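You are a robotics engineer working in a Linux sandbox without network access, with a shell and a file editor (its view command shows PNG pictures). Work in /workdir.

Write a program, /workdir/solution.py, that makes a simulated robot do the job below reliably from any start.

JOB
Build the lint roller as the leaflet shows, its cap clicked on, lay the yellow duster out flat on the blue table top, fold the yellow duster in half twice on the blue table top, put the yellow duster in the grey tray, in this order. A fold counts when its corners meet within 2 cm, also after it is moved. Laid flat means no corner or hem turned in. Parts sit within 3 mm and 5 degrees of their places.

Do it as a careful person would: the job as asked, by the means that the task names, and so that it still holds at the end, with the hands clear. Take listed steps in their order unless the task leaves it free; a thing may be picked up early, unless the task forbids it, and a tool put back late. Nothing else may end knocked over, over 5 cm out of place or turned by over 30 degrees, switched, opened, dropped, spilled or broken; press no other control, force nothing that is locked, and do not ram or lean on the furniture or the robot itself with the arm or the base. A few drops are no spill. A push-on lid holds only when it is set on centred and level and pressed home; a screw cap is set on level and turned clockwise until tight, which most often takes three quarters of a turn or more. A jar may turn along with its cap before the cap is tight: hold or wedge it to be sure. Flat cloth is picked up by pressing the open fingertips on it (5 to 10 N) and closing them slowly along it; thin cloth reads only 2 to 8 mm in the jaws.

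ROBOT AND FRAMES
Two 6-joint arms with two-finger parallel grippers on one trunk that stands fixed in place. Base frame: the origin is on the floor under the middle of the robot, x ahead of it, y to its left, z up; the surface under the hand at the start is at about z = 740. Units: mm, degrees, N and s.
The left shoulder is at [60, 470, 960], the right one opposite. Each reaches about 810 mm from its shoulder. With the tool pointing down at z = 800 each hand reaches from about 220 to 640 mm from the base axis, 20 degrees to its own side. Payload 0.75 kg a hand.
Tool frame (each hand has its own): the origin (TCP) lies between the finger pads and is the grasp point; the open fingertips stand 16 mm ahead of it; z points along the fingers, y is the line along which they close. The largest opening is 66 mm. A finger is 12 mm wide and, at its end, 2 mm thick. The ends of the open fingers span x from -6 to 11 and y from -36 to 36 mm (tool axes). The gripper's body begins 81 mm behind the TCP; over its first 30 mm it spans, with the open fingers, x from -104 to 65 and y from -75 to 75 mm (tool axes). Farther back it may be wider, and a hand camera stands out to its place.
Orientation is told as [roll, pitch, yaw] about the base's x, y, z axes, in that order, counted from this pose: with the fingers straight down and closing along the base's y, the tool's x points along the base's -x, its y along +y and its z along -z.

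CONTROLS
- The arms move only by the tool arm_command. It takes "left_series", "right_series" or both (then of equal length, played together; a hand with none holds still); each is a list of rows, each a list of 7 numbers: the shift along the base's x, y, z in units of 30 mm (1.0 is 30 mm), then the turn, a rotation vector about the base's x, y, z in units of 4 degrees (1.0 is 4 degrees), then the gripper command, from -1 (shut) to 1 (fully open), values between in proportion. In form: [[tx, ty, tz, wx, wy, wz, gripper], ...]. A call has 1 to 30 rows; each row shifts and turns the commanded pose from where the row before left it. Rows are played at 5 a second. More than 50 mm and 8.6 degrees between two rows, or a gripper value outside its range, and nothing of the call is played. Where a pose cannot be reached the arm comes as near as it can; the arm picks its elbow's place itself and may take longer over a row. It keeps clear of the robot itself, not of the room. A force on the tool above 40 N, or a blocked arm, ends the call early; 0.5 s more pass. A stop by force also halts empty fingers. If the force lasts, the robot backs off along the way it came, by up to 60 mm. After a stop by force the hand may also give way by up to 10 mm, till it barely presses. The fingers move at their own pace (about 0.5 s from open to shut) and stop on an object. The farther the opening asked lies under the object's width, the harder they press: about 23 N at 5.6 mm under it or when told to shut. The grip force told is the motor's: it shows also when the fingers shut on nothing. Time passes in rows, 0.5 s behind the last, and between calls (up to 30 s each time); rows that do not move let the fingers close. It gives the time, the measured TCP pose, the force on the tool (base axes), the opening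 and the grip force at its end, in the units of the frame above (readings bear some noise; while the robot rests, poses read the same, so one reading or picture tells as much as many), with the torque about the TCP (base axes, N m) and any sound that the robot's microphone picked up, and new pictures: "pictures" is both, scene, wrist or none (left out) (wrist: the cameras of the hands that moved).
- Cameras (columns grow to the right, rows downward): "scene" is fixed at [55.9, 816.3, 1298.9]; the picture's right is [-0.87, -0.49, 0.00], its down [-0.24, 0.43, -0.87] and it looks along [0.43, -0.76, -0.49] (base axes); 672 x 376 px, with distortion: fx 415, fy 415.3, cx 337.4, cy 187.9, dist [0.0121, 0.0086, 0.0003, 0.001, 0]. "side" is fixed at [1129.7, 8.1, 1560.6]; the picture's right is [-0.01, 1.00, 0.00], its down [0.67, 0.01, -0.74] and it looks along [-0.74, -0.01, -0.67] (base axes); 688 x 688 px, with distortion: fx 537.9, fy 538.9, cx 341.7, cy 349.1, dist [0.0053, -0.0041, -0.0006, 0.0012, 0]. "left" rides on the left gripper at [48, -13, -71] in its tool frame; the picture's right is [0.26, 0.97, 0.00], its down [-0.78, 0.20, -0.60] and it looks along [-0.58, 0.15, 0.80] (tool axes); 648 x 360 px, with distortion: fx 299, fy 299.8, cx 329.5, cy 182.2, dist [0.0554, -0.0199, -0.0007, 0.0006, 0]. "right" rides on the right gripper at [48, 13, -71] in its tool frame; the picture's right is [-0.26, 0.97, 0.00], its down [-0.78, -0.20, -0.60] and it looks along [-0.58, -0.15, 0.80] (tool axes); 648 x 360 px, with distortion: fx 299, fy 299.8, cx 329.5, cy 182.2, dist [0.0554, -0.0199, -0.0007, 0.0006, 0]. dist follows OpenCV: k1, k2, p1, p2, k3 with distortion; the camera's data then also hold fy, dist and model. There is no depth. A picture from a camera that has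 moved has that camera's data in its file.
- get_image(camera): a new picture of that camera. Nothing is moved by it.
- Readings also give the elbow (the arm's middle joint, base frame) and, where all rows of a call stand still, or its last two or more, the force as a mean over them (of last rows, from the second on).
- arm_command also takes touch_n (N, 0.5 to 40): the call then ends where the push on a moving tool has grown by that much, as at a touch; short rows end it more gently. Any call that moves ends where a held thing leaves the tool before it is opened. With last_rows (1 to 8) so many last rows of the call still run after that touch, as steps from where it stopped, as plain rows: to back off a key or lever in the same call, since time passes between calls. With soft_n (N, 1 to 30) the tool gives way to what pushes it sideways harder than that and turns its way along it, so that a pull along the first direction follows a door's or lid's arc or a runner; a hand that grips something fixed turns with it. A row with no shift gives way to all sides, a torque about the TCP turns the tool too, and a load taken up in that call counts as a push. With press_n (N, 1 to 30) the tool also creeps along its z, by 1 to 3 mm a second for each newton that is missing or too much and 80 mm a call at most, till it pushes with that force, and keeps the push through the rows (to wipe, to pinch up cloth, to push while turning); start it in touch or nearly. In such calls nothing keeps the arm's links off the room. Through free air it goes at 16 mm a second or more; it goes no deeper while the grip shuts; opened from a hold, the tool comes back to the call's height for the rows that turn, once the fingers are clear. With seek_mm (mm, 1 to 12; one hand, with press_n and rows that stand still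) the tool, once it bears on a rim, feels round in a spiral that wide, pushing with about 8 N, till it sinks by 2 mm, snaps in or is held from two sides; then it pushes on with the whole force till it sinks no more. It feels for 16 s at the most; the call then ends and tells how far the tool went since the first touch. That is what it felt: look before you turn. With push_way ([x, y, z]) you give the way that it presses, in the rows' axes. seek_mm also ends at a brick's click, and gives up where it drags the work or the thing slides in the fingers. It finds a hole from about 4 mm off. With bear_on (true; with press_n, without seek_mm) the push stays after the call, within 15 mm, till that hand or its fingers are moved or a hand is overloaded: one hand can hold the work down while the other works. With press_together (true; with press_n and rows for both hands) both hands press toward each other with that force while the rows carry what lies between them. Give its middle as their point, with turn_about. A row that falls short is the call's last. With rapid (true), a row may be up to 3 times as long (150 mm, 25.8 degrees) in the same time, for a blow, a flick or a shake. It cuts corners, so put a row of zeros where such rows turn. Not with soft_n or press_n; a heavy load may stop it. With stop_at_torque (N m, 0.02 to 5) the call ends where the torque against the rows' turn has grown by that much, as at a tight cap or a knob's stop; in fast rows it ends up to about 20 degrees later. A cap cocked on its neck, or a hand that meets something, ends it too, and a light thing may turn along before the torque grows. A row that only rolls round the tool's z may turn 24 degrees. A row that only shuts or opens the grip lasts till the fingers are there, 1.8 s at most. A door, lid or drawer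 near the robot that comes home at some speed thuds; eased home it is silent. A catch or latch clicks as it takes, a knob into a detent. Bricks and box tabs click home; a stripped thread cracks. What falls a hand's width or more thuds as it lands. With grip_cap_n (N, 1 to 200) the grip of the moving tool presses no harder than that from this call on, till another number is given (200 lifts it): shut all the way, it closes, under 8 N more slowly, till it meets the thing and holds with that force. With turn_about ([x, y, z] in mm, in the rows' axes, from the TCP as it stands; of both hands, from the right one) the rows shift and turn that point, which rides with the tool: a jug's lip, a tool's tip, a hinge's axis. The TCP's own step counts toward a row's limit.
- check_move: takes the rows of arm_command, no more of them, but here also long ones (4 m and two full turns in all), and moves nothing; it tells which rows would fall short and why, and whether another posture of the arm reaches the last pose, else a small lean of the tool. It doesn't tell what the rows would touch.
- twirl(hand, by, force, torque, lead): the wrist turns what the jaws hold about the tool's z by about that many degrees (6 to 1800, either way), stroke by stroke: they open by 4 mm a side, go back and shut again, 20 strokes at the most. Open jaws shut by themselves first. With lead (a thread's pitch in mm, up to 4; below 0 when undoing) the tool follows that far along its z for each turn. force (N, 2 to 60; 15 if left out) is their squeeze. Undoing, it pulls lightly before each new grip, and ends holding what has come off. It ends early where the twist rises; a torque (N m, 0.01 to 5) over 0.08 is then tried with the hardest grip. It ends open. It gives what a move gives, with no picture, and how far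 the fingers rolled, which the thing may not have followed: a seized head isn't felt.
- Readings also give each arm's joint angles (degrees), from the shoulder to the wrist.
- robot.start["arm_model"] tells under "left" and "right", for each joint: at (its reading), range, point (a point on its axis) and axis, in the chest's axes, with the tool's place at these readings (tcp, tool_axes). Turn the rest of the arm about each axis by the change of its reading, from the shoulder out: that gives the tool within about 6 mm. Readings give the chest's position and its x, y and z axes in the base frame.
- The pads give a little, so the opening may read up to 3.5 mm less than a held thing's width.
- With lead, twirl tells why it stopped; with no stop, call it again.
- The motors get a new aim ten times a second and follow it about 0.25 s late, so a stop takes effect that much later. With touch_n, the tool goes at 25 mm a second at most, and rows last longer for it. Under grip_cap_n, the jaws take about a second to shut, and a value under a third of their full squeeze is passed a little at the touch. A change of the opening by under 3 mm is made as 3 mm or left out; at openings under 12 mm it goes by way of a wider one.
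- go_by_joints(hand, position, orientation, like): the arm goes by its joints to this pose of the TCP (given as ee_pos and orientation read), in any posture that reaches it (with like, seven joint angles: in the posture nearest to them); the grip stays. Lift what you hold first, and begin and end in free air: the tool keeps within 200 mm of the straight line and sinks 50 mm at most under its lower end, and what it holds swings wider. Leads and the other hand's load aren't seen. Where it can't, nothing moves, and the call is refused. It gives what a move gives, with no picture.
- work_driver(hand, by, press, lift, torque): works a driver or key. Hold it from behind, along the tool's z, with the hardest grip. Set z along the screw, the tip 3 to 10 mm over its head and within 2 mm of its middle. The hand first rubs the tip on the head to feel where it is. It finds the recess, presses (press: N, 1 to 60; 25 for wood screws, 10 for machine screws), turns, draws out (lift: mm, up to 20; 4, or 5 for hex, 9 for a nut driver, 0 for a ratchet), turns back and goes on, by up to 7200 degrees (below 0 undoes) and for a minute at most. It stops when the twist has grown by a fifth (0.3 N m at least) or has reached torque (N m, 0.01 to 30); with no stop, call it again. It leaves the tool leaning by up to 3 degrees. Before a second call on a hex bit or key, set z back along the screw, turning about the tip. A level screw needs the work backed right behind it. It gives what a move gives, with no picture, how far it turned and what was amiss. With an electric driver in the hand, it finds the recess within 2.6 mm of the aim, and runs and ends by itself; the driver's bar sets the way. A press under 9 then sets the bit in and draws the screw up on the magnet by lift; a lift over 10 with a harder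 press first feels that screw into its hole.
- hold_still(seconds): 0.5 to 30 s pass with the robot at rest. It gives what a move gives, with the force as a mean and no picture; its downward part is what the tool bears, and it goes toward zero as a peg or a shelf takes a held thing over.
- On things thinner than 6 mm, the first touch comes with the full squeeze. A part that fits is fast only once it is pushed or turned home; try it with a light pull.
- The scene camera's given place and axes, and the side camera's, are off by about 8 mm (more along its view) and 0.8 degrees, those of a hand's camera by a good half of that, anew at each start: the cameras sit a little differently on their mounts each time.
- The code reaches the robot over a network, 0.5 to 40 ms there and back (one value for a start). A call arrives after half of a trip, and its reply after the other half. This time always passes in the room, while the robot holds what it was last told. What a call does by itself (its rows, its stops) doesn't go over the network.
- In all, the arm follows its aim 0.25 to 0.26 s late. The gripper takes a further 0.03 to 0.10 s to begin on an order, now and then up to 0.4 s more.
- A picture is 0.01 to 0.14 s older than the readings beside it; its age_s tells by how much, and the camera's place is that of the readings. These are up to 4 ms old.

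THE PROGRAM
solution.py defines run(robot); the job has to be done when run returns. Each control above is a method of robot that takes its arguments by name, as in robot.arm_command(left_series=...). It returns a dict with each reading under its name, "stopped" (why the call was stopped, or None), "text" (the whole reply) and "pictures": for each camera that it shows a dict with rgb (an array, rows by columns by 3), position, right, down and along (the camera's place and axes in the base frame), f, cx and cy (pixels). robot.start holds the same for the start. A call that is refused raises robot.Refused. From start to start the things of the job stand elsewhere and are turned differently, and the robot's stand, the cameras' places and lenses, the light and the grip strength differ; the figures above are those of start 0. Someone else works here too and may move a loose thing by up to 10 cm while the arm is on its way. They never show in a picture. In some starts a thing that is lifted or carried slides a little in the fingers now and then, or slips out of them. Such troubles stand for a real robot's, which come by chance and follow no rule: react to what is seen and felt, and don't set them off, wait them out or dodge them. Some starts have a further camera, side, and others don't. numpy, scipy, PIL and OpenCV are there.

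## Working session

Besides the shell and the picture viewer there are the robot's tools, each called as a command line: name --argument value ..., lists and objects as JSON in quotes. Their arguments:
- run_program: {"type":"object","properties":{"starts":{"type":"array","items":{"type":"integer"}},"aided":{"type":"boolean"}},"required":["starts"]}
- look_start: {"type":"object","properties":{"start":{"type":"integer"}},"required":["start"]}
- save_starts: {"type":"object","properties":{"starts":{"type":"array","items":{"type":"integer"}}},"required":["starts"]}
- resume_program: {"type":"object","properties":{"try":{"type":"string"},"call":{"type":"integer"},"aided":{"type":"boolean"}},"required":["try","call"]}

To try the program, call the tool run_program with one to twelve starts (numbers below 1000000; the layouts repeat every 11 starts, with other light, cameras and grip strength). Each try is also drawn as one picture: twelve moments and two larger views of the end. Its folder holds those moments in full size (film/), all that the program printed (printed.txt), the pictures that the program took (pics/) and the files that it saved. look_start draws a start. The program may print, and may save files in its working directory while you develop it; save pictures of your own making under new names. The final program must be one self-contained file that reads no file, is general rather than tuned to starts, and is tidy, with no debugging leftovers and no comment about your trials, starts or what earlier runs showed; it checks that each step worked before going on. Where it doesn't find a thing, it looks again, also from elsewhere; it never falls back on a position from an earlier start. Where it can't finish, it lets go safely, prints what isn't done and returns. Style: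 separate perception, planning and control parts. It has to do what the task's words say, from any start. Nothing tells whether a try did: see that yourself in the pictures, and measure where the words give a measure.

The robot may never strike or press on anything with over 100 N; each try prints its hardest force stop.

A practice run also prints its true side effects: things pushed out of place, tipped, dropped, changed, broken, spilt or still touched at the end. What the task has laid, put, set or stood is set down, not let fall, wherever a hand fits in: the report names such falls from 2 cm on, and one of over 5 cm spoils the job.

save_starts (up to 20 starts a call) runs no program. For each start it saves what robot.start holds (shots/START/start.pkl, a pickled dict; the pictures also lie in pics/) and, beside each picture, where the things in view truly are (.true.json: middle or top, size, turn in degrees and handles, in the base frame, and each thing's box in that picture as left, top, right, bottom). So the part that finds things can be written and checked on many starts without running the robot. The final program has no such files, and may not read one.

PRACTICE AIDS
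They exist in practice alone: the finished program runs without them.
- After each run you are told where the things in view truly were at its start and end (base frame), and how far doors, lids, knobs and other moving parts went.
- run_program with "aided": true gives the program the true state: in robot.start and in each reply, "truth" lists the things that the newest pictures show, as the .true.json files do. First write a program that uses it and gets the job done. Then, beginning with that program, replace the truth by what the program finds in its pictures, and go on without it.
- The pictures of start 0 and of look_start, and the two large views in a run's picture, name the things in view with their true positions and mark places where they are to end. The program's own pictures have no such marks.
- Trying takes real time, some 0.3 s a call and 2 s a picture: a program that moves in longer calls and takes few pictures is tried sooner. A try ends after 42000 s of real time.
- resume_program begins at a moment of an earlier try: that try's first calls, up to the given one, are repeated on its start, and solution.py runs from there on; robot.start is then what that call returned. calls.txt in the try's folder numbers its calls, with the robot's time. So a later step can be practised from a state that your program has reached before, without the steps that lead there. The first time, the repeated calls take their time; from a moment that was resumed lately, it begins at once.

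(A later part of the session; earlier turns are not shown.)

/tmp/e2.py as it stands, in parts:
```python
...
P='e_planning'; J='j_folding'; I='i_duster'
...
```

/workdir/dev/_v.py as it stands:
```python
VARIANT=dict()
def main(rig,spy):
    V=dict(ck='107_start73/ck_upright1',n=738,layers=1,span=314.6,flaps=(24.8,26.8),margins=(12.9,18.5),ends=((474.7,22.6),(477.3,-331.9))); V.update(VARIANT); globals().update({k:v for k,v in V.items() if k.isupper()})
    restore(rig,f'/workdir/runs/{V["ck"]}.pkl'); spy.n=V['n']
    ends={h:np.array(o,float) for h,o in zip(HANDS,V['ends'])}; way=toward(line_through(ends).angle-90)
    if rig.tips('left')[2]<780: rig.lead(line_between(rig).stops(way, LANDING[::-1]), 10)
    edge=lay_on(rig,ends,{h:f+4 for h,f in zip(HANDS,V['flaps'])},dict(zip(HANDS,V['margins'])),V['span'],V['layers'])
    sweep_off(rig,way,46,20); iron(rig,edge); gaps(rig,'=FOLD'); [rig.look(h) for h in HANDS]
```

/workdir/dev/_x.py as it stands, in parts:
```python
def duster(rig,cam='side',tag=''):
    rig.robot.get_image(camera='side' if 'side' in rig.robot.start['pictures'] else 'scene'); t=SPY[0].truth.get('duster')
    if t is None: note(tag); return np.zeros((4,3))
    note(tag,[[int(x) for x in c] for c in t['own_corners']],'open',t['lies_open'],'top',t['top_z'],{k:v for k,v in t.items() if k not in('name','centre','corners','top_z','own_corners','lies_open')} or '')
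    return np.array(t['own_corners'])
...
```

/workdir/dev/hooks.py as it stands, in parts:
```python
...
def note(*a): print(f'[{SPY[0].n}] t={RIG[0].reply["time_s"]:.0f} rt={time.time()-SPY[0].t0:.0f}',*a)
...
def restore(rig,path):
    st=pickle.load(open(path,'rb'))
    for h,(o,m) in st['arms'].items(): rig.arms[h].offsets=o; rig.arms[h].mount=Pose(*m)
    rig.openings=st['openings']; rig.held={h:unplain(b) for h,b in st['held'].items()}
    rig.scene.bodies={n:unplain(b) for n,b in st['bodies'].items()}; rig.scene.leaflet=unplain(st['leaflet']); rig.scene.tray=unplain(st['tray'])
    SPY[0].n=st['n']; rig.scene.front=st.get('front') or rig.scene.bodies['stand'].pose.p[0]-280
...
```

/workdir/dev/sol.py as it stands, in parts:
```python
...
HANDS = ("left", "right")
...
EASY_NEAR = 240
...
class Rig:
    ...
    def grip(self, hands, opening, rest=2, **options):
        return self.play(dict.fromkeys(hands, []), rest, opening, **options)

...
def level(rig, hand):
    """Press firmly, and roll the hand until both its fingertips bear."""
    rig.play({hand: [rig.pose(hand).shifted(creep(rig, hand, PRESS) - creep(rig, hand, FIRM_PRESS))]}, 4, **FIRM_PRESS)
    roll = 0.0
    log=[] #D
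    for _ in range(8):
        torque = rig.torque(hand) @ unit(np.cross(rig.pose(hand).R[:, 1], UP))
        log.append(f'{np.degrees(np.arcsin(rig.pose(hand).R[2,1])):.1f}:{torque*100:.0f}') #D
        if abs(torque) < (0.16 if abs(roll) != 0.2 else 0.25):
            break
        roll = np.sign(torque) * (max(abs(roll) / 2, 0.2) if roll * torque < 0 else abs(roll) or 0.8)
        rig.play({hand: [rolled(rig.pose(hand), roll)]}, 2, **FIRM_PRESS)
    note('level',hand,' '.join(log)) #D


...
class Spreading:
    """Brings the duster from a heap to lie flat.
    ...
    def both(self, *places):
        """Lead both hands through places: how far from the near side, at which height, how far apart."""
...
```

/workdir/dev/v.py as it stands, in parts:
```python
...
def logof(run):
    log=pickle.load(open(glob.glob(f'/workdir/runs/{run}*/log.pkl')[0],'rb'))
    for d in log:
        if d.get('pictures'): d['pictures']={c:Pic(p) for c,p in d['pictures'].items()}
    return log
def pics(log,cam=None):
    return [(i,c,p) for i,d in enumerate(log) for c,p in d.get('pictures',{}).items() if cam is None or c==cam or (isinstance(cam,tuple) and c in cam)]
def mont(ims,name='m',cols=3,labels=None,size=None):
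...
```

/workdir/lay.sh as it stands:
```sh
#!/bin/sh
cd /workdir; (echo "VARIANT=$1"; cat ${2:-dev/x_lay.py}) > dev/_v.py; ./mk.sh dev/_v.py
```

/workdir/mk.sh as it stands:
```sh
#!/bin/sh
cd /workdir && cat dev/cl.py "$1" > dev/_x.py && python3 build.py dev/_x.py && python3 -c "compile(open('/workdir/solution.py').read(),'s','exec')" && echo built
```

View /workdir/view/m.png

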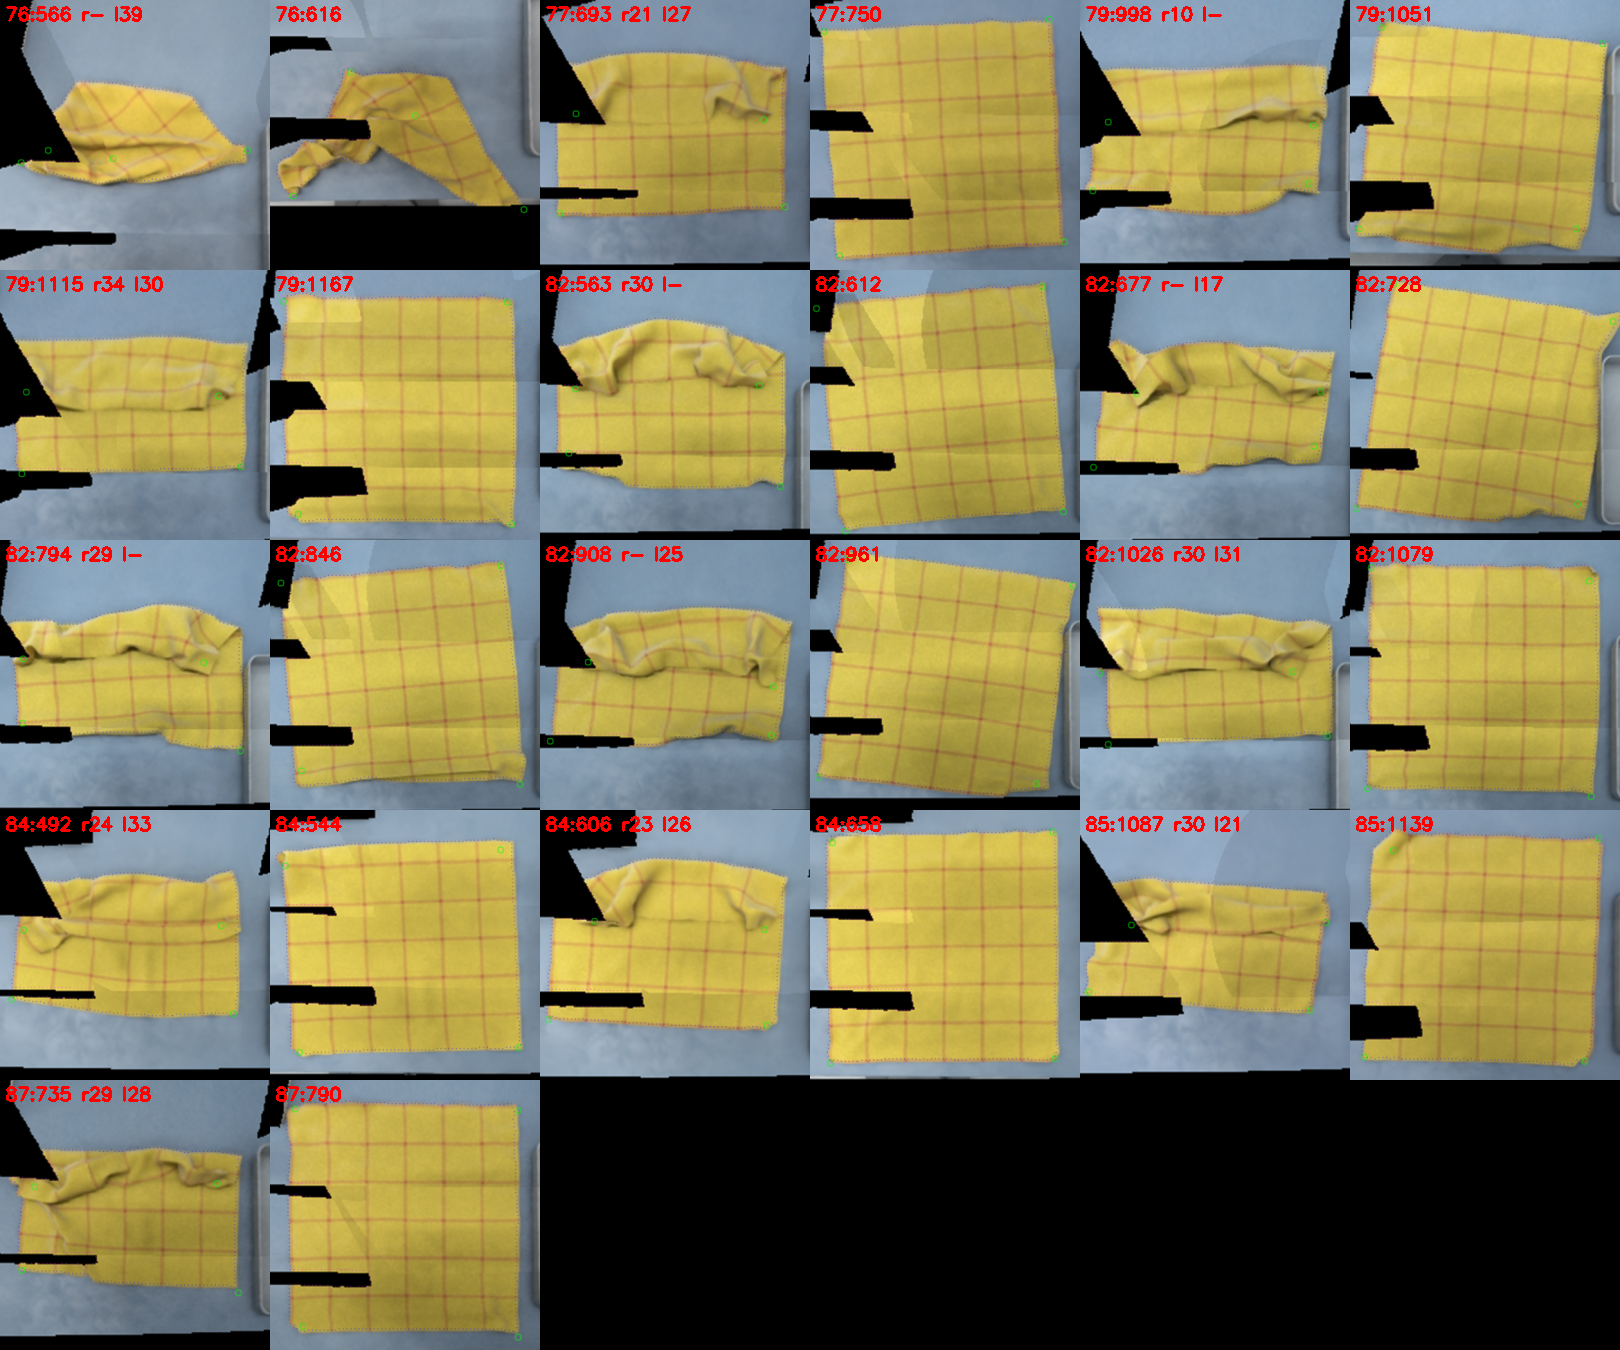

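```bash
cd /workdir && cat > dev/x_s6.py <<'EOF'
def main(rig,spy):
    V=dict(ck='107_start73/ck_upright1',n=738,tests=[]); V.update(VARIANT)
    restore(rig,f'/workdir/runs/{V["ck"]}.pkl'); spy.n=V['n']; s=Spreading(rig); s.by_hem=True; span=V.get('span',312); note(s.ground,s.near)
    lead=rig.lead; P=[25]; rig.lead=lambda st,pace=None,**k: lead(st,pace or P[0],**k)
    s.both((200,120,span),(150,280,span),(150,390,span))
    nearer=max(EASY_NEAR-s.ground.near,0)
    paths=dict(free=[(-5,355),(10,335),(110,295),(190,262),(290,165)],
      free2=[(30,350),(110,270),(190,255),(290,165)],
      flat=[(a-nearer,h) for a,h in((375,368),(385,336),(377,315),(335,275),(215,135))],
      flat2=[(a-nearer,h) for a,h in((400,355),(325,275),(205,135))])
    for name,dz,pace in V['tests']:
        P[0]=25; s.both((150,390,span)); rig.grip(HANDS,None,5); duster(rig,tag='hung'); P[0]=pace; t=rig.reply['time_s']
        if name=='swing':
            s.both((30,390,span))
            for _ in range(4): duster(rig,tag=f'swing {rig.robot.get_image(camera="scene")["time_s"]}'); time.sleep(0.2)
            continue
        s.both(*[(a,h+dz,span) for a,h in paths[name]]); duster(rig,tag=f'>> {name} {dz} {pace} {rig.reply["time_s"]-t:.1f}'); rig.robot.get_image(camera='scene')
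EOF
./lay.sh "dict(tests=[('swing',0,40)]+[(n,dz,p) for n,p in (('free',25),('free2',40),('flat',25),('flat2',40)) for dz in (-8,8,24)])" dev/x_s6.py
```

```text
built
```

resume_program --try "107_start73" --call 738 --aided true

```text
start 73: the program ran to its end; ended at 1003 s after 6 calls; force stops 0; side effects: lr duster is still touched; picture: runs/115_start73/film.png
truly, at the start (base frame, mm): roller drum middle [394.0, 209.0, 784.0], turned 146.0 degrees; bearing ring middle [357.0, 27.0, 746.0], turned -159.0 degrees; fresh lint roll middle [316.0, 329.0, 790.0], turned -138.0 degrees; roller cover middle [491.0, 236.0, 802.0], turned -123.0 degrees; roller end cap middle [293.0, 104.0, 749.0], turned -70.0 degrees; yellow duster middle [516.0, -216.0, 761.0], its own corners [[553.0, -104.0, 762.0], [509.0, -210.0, 741.0], [432.0, -316.0, 741.0], [584.0, -200.0, 750.0]], 18% lying open; blue table top top [560.0, -145.0, 740.0], turned -90.0 degrees; tray top [390.0, -490.0, 744.0], turned -90.0 degrees; lint roller handle middle [490.0, 125.0, 849.0], turned -90.0 degrees; leaflet middle [684.0, 126.0, 873.0], turned -88.0 degrees
truly, at the end (base frame, mm): roller drum middle [490.0, 125.0, 897.0], turned 98.0 degrees; bearing ring middle [490.0, 125.0, 847.0], turned -162.0 degrees; fresh lint roll middle [489.0, 125.0, 891.0], turned -84.0 degrees; roller cover middle [489.0, 125.0, 903.0], turned -97.0 degrees; roller end cap middle [490.0, 125.0, 951.0], turned -42.0 degrees; yellow duster middle [249.0, -155.0, 977.0], its own corners [[251.0, 10.0, 1129.0], [255.0, -313.0, 1135.0], [230.0, -335.0, 811.0], [254.0, 15.0, 803.0]], 13% lying open; blue table top top [560.0, -145.0, 740.0], turned -90.0 degrees; tray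 top [390.0, -490.0, 744.0], turned -90.0 degrees; lint roller handle middle [490.0, 125.0, 849.0], turned -89.0 degrees
```

```bash
cd /workdir; R=$(ls runs | tail -1); cut -c1-200 runs/$R/out.txt; python3 - <<'EOF'
import sys,os; sys.path.insert(0,'/workdir/dev')
from v import *
log=logof(sorted(os.listdir('/workdir/runs'))[-1])
g=[(log[i]['n'],p) for i,c,p in pics(log,'scene') if log[i]['tag'].endswith('main')][-12:]
mont([np.asarray(p['rgb'])[60:260,180:500] for n,p in g],cols=3,labels=[n for n,p in g],size=(540,338))
EOF
```

```text
[738] t=994 rt=1 Ground(near=222, middle=np.float64(-152.0)) 226
[742] t=1001 rt=25 hung [[372, 11, 1129], [375, -313, 1129], [369, -323, 803], [384, 30, 810]] open 0.11 top 1144.0 
Traceback (most recent call last):
  File "solution.py", line 2599, in run
    try: main(rig,spy)
         ~~~~^^^^^^^^^
  File "solution.py", line 2650, in main
    for _ in range(4): duster(rig,tag=f'swing {rig.robot.get_image(camera="scene")["time_s"]}'); time.sleep(0.2)
                                               ~~~~~~~~~~~~~~~~~~~~~~~~~~~~~~~~~~~^^^^^^^^^^
KeyError: 'time_s'
```

View /workdir/view/m.png

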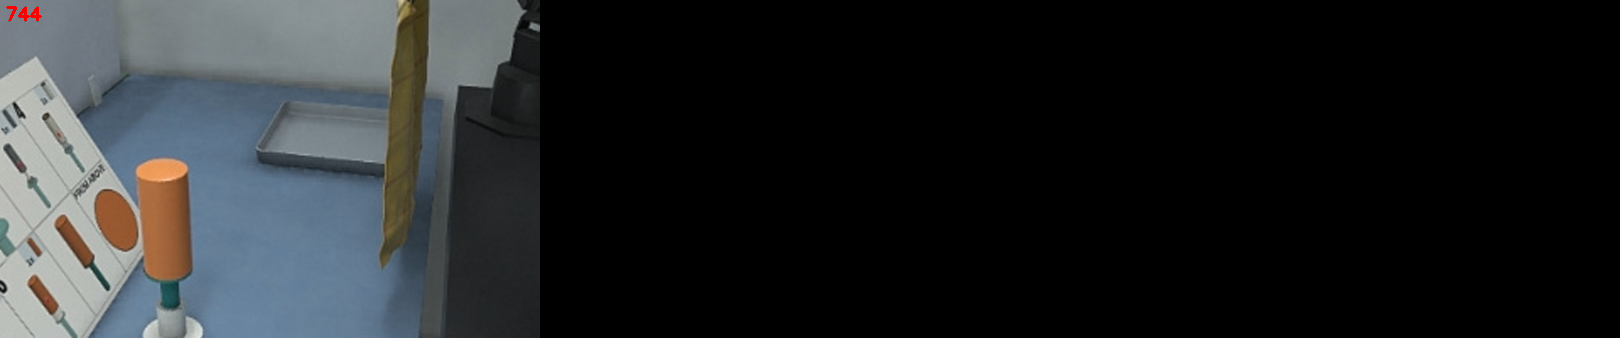

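```bash
cd /workdir && python3 - <<'EOF'
s=open('dev/x_s6.py').read()
s=s.replace('''duster(rig,tag=f'swing {rig.robot.get_image(camera="scene")["time_s"]}'); time.sleep(0.2)''','''duster(rig,tag='swing'); time.sleep(0.15)''').replace('for _ in range(4)','for _ in range(8)')
open('dev/x_s6.py','w').write(s)
EOF
grep -n swing dev/x_s6.py; ./lay.sh "dict(tests=[('swing',0,40)]+[(n,dz,p) for n,p in (('free',25),('free2',40),('flat',25),('flat2',40)) for dz in (-8,8,24)])" dev/x_s6.py
```

```text
13:        if name=='swing':
15:            for _ in range(8): duster(rig,tag='swing'); time.sleep(0.15)
built
```

resume_program --try "107_start73" --call 738 --aided true

```text
start 73: the program ran to its end; ended at 1114 s after 85 calls; force stops 0; side effects: lr duster is still touched; picture: runs/116_start73/film.png
truly, at the start (base frame, mm): roller drum middle [394.0, 209.0, 784.0], turned 146.0 degrees; bearing ring middle [357.0, 27.0, 746.0], turned -159.0 degrees; fresh lint roll middle [316.0, 329.0, 790.0], turned -138.0 degrees; roller cover middle [491.0, 236.0, 802.0], turned -123.0 degrees; roller end cap middle [293.0, 104.0, 749.0], turned -70.0 degrees; yellow duster middle [516.0, -216.0, 761.0], its own corners [[553.0, -104.0, 762.0], [509.0, -210.0, 741.0], [432.0, -316.0, 741.0], [584.0, -200.0, 750.0]], 18% lying open; blue table top top [560.0, -145.0, 740.0], turned -90.0 degrees; tray top [390.0, -490.0, 744.0], turned -90.0 degrees; lint roller handle middle [490.0, 125.0, 849.0], turned -90.0 degrees; leaflet middle [684.0, 126.0, 873.0], turned -88.0 degrees
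truly, at the end (base frame, mm): roller cover middle [489.0, 125.0, 903.0], turned -97.0 degrees; yellow duster middle [436.0, -147.0, 788.0], its own corners [[402.0, 19.0, 906.0], [409.0, -312.0, 900.0], [554.0, -323.0, 744.0], [551.0, 32.0, 741.0]], 51% lying open; tray top [390.0, -490.0, 744.0], turned -90.0 degrees; lint roller handle middle [490.0, 125.0, 849.0], turned -89.0 degrees; grey tray middle [390.0, -490.0, 755.0], turned -90.0 degrees; leaflet middle [684.0, 126.0, 873.0], turned -88.0 degrees
```

```bash
cd /workdir; R=$(ls runs | tail -1); cut -c1-200 runs/$R/out.txt; cat > dev/s6v.py <<'EOF'
import sys,os; sys.path.insert(0,'/workdir/dev')
from v import *
log=logof(sorted(os.listdir('/workdir/runs'))[-1])
g=[(log[i]['n'],p) for i,c,p in pics(log,'scene') if log[i]['tag'].endswith('main')][-16:]
mont([np.asarray(p['rgb'])[100:280,220:480] for n,p in g],cols=3,labels=[n for n,p in g],size=(520,360))
EOF
python3 dev/s6v.py
```

```text
[738] t=994 rt=1 Ground(near=222, middle=np.float64(-152.0)) 226
[742] t=1001 rt=32 hung [[371, 12, 1128], [376, -313, 1129], [370, -323, 803], [383, 29, 810]] open 0.1 top 1144.0 
[744] t=1002 rt=38 swing [[250, 11, 1130], [254, -312, 1134], [220, -332, 810], [233, 20, 806]] open 0.16 top 1145.0 
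[745] t=1002 rt=39 swing [[250, 12, 1130], [254, -312, 1134], [232, -331, 808], [267, 18, 804]] open 0.11 top 1145.0 
[746] t=1002 rt=41 swing [[250, 12, 1130], [254, -312, 1134], [256, -331, 808], [269, 22, 805]] open 0.12 top 1145.0 
[747] t=1002 rt=42 swing [[250, 12, 1130], [254, -312, 1134], [276, -333, 809], [266, 20, 804]] open 0.12 top 1145.0 
[748] t=1002 rt=44 swing [[250, 12, 1130], [254, -312, 1134], [269, -332, 809], [259, 21, 804]] open 0.1 top 1145.0 
[749] t=1002 rt=45 swing [[250, 12, 1130], [254, -312, 1134], [250, -332, 809], [251, 20, 804]] open 0.11 top 1145.0 
[750] t=1002 rt=46 swing [[250, 12, 1130], [254, -312, 1134], [234, -332, 809], [250, 20, 804]] open 0.12 top 1145.0 
[751] t=1002 rt=48 swing [[250, 12, 1130], [254, -312, 1134], [222, -330, 809], [252, 22, 804]] open 0.11 top 1145.0 
[754] t=1007 rt=57 hung [[373, 15, 1132], [377, -312, 1127], [369, -314, 801], [385, 37, 814]] open 0.11 top 1147.0 
[756] t=1012 rt=80 >> free -8 25 5.3 [[505, -1, 890], [509, -313, 895], [274, -326, 744], [286, 28, 744]] open 0.68 top 906.0 
[760] t=1017 rt=94 hung [[375, 3, 1124], [382, -311, 1130], [370, -336, 805], [390, 16, 803]] open 0.12 top 1141.0 
[762] t=1022 rt=115 >> free 8 25 5.4 [[506, 4, 912], [507, -315, 909], [288, -319, 744], [308, 34, 745]] open 0.64 top 928.0 
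[766] t=1027 rt=131 hung [[372, 8, 1127], [378, -312, 1131], [368, -337, 806], [382, 17, 801]] open 0.11 top 1144.0 
[768] t=1032 rt=149 >> free 24 25 5.3 [[504, 20, 929], [508, -311, 925], [318, -320, 743], [326, 33, 745]] open 0.56 top 945.0 
[772] t=1037 rt=163 hung [[375, 11, 1124], [380, -315, 1130], [369, -337, 804], [380, 17, 797]] open 0.09 top 1141.0 
[774] t=1040 rt=178 >> free2 -8 40 3.6 [[506, 3, 895], [508, -317, 895], [271, -326, 741], [283, 28, 746]] open 0.69 top 911.0 
[778] t=1045 rt=198 hung [[372, 7, 1123], [379, -313, 1129], [382, -341, 805], [387, 13, 796]] open 0.11 top 1140.0 
[780] t=1048 rt=210 >> free2 8 40 3.5 [[508, 7, 912], [509, -316, 910], [282, -320, 741], [302, 34, 746]] open 0.65 top 928.0 
[784] t=1053 rt=227 hung [[374, 6, 1127], [380, -311, 1130], [383, -338, 805], [390, 16, 800]] open 0.11 top 1144.0 
[786] t=1056 rt=239 >> free2 24 40 3.4 [[504, 19, 927], [505, -312, 925], [297, -320, 741], [304, 33, 746]] open 0.61 top 944.0 
[790] t=1060 rt=254 hung [[374, 10, 1125], [381, -314, 1131], [385, -340, 806], [386, 14, 797]] open 0.11 top 1142.0 
[792] t=1066 rt=277 >> flat -8 25 5.3 [[412, 18, 872], [414, -314, 866], [602, -321, 744], [591, 32, 741]] open 0.59 top 886.0 
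[796] t=1070 rt=295 hung [[376, 13, 1124], [381, -311, 1133], [386, -340, 808], [387, 15, 795]] open 0.1 top 1143.0 
[798] t=1076 rt=315 >> flat 8 25 5.3 [[411, 17, 886], [418, -314, 882], [600, -318, 745], [582, 34, 741]] open 0.56 top 900.0 
[802] t=1080 rt=330 hung [[377, 10, 1123], [379, -312, 1131], [385, -342, 806], [390, 13, 794]] open 0.11 top 1141.0 
[804] t=1086 rt=349 >> flat 24 25 5.2 [[414, 17, 909], [418, -313, 895], [583, -319, 745], [575, 33, 741]] open 0.51 top 923.0 
[808] t=1090 rt=365 hung [[374, 10, 1119], [379, -311, 1134], [384, -349, 809], [381, 6, 788]] open 0.11 top 1144.0 
[810] t=1095 rt=387 >> flat2 -8 40 4.8 [[400, 17, 874], [407, -313, 867], [609, -318, 743], [570, 25, 741]] open 0.56 top 886.0 
[814] t=1099 rt=402 hung [[376, 10, 1125], [382, -310, 1131], [386, -341, 806], [380, 14, 797]] open 0.11 top 1142.0 
[816] t=1104 rt=422 >> flat2 8 40 4.8 [[402, 20, 886], [406, -312, 881], [586, -327, 745], [586, 27, 741]] open 0.57 top 897.0 
[820] t=1109 rt=439 hung [[376, 10, 1126], [381, -311, 1131], [384, -342, 806], [379, 13, 797]] open 0.11 top 1142.0 
[822] t=1114 rt=461 >> flat2 24 40 4.9 [[402, 19, 906], [409, -312, 900], [554, -323, 744], [551, 32, 741]] open 0.51 top 916.0 
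```

View /workdir/view/m.png

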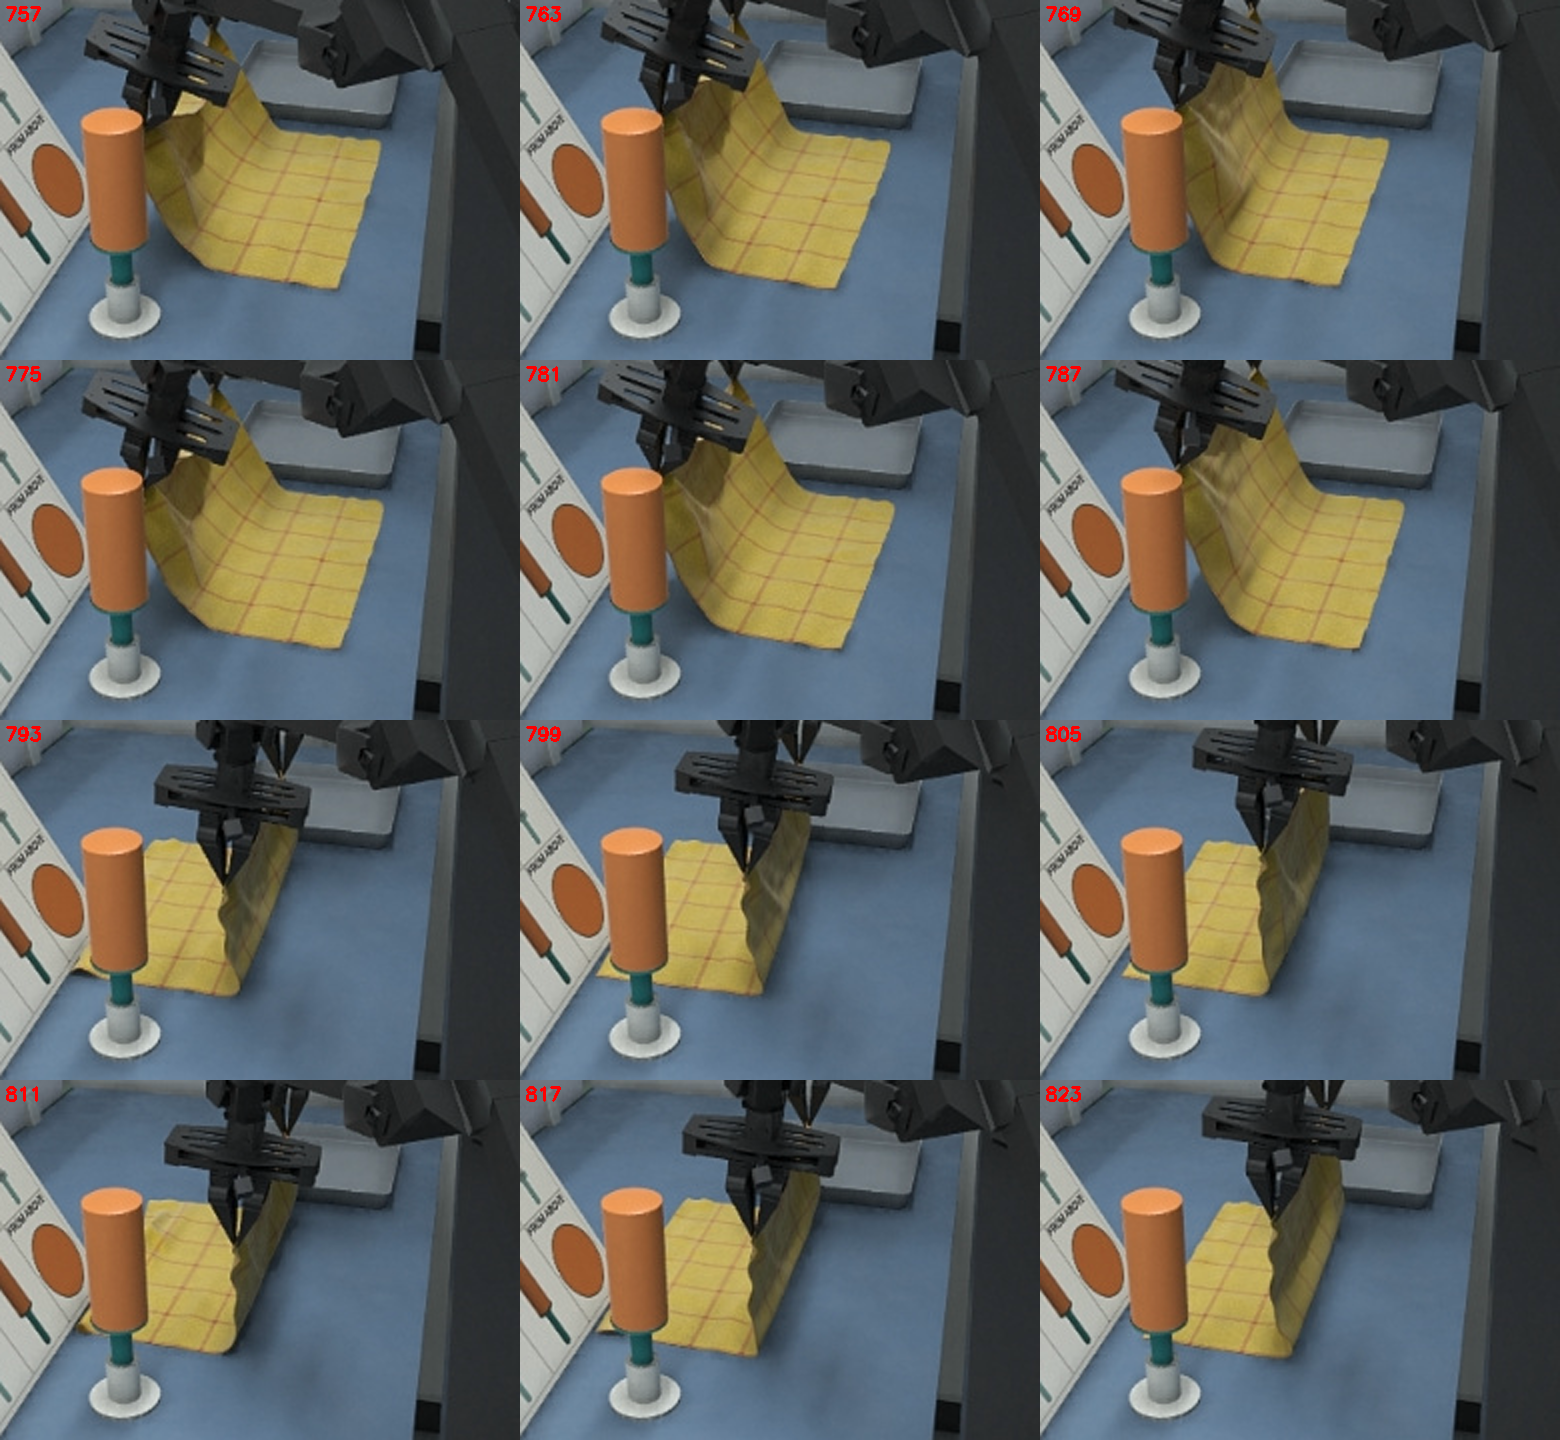

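```bash
cd /workdir && python3 - <<'EOF'
s=open('dev/x_s6.py').read()
s=s.replace("for name,dz,pace in V['tests']:","for name,dz,pace,span in V['tests']:")
open('dev/x_s6.py','w').write(s)
EOF
./lay.sh "dict(tests=[(n,dz,p,sp) for sp in (290,265) for n,p in (('free',25),('free2',40)) for dz in (-12,4,20)])" dev/x_s6.py
```

```text
built
```

resume_program --try "107_start73" --call 738 --aided true

```text
start 73: the program ran to its end; ended at 1105 s after 73 calls; force stops 0; side effects: lr duster is still touched; picture: runs/117_start73/film.png
truly, at the start (base frame, mm): roller drum middle [394.0, 209.0, 784.0], turned 146.0 degrees; bearing ring middle [357.0, 27.0, 746.0], turned -159.0 degrees; fresh lint roll middle [316.0, 329.0, 790.0], turned -138.0 degrees; roller cover middle [491.0, 236.0, 802.0], turned -123.0 degrees; roller end cap middle [293.0, 104.0, 749.0], turned -70.0 degrees; yellow duster middle [516.0, -216.0, 761.0], its own corners [[553.0, -104.0, 762.0], [509.0, -210.0, 741.0], [432.0, -316.0, 741.0], [584.0, -200.0, 750.0]], 18% lying open; blue table top top [560.0, -145.0, 740.0], turned -90.0 degrees; tray top [390.0, -490.0, 744.0], turned -90.0 degrees; lint roller handle middle [490.0, 125.0, 849.0], turned -90.0 degrees; leaflet middle [684.0, 126.0, 873.0], turned -88.0 degrees
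truly, at the end (base frame, mm): roller cover middle [489.0, 125.0, 903.0], turned -97.0 degrees; yellow duster middle [438.0, -143.0, 800.0], its own corners [[513.0, -6.0, 934.0], [506.0, -291.0, 920.0], [294.0, -312.0, 741.0], [313.0, 42.0, 747.0]], 60% lying open; tray top [390.0, -490.0, 744.0], turned -90.0 degrees; lint roller handle middle [490.0, 125.0, 849.0], turned -89.0 degrees; leaflet middle [684.0, 126.0, 873.0], turned -88.0 degrees; grey tray middle [390.0, -490.0, 755.0], turned -90.0 degrees
```

```bash
cd /workdir; R=$(ls runs | tail -1); cut -c1-200 runs/$R/out.txt; python3 dev/s6v.py
```

```text
[738] t=994 rt=1 Ground(near=222, middle=np.float64(-152.0)) 226
[742] t=1001 rt=27 hung [[373, 3, 1132], [376, -302, 1129], [375, -321, 802], [396, 30, 814]] open 0.13 top 1148.0 
[744] t=1006 rt=46 >> free -12 25 5.3 [[502, -9, 886], [508, -300, 889], [262, -326, 743], [265, 28, 744]] open 0.69 top 902.0 
[748] t=1011 rt=64 hung [[376, -4, 1125], [382, -301, 1128], [353, -332, 803], [384, 18, 802]] open 0.15 top 1142.0 
[750] t=1016 rt=84 >> free 4 25 5.5 [[510, -7, 911], [506, -305, 906], [288, -322, 743], [297, 32, 744]] open 0.64 top 927.0 
[754] t=1021 rt=102 hung [[373, -7, 1119], [382, -300, 1130], [347, -341, 806], [375, 9, 795]] open 0.16 top 1143.0 
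[756] t=1026 rt=122 >> free 20 25 5.3 [[505, 4, 924], [508, -303, 920], [303, -315, 743], [322, 38, 744]] open 0.59 top 940.0 
[760] t=1031 rt=135 hung [[373, -5, 1126], [378, -302, 1131], [348, -335, 806], [383, 15, 803]] open 0.15 top 1144.0 
[762] t=1034 rt=149 >> free2 -12 40 3.6 [[506, -6, 890], [507, -303, 888], [255, -320, 741], [268, 33, 746]] open 0.71 top 906.0 
[766] t=1039 rt=164 hung [[374, -4, 1125], [381, -302, 1129], [363, -337, 804], [376, 16, 802]] open 0.15 top 1142.0 
[768] t=1043 rt=176 >> free2 4 40 3.6 [[506, -8, 907], [508, -304, 906], [277, -317, 741], [297, 36, 746]] open 0.65 top 923.0 
[772] t=1048 rt=192 hung [[371, -5, 1128], [378, -301, 1130], [370, -333, 804], [385, 16, 806]] open 0.15 top 1145.0 
[774] t=1051 rt=205 >> free2 20 40 3.5 [[509, 6, 916], [509, -304, 920], [292, -321, 741], [303, 32, 746]] open 0.63 top 933.0 
[778] t=1056 rt=218 hung [[374, -18, 1127], [379, -288, 1128], [364, -331, 803], [389, 15, 809]] open 0.16 top 1144.0 
[780] t=1061 rt=238 >> free -12 25 5.5 [[507, -10, 890], [505, -290, 889], [262, -324, 741], [265, 30, 747]] open 0.68 top 906.0 
[784] t=1066 rt=254 hung [[373, -16, 1119], [380, -289, 1129], [370, -341, 805], [376, 8, 798]] open 0.16 top 1143.0 
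[786] t=1071 rt=275 >> free 4 25 5.3 [[512, -14, 919], [508, -292, 904], [290, -321, 741], [297, 33, 747]] open 0.63 top 935.0 
[790] t=1076 rt=291 hung [[372, -14, 1122], [380, -286, 1131], [362, -338, 808], [373, 12, 801]] open 0.16 top 1146.0 
[792] t=1081 rt=311 >> free 20 25 5.3 [[509, -5, 925], [508, -292, 920], [305, -328, 741], [308, 27, 748]] open 0.59 top 941.0 
[796] t=1085 rt=327 hung [[373, -14, 1111], [381, -288, 1128], [358, -349, 806], [373, 2, 788]] open 0.16 top 1143.0 
[798] t=1089 rt=340 >> free2 -12 40 3.7 [[509, -13, 897], [504, -292, 888], [256, -313, 741], [277, 41, 747]] open 0.67 top 913.0 
[802] t=1093 rt=355 hung [[374, -16, 1122], [380, -286, 1130], [364, -338, 806], [372, 13, 801]] open 0.16 top 1144.0 
[804] t=1097 rt=368 >> free2 4 40 3.5 [[513, -14, 916], [508, -292, 905], [277, -316, 741], [296, 38, 747]] open 0.64 top 932.0 
[808] t=1102 rt=384 hung [[369, -14, 1114], [381, -288, 1130], [361, -348, 808], [366, 2, 790]] open 0.16 top 1145.0 
[810] t=1105 rt=398 >> free2 20 40 3.4 [[513, -6, 934], [506, -291, 920], [294, -312, 741], [313, 42, 747]] open 0.6 top 950.0 
```

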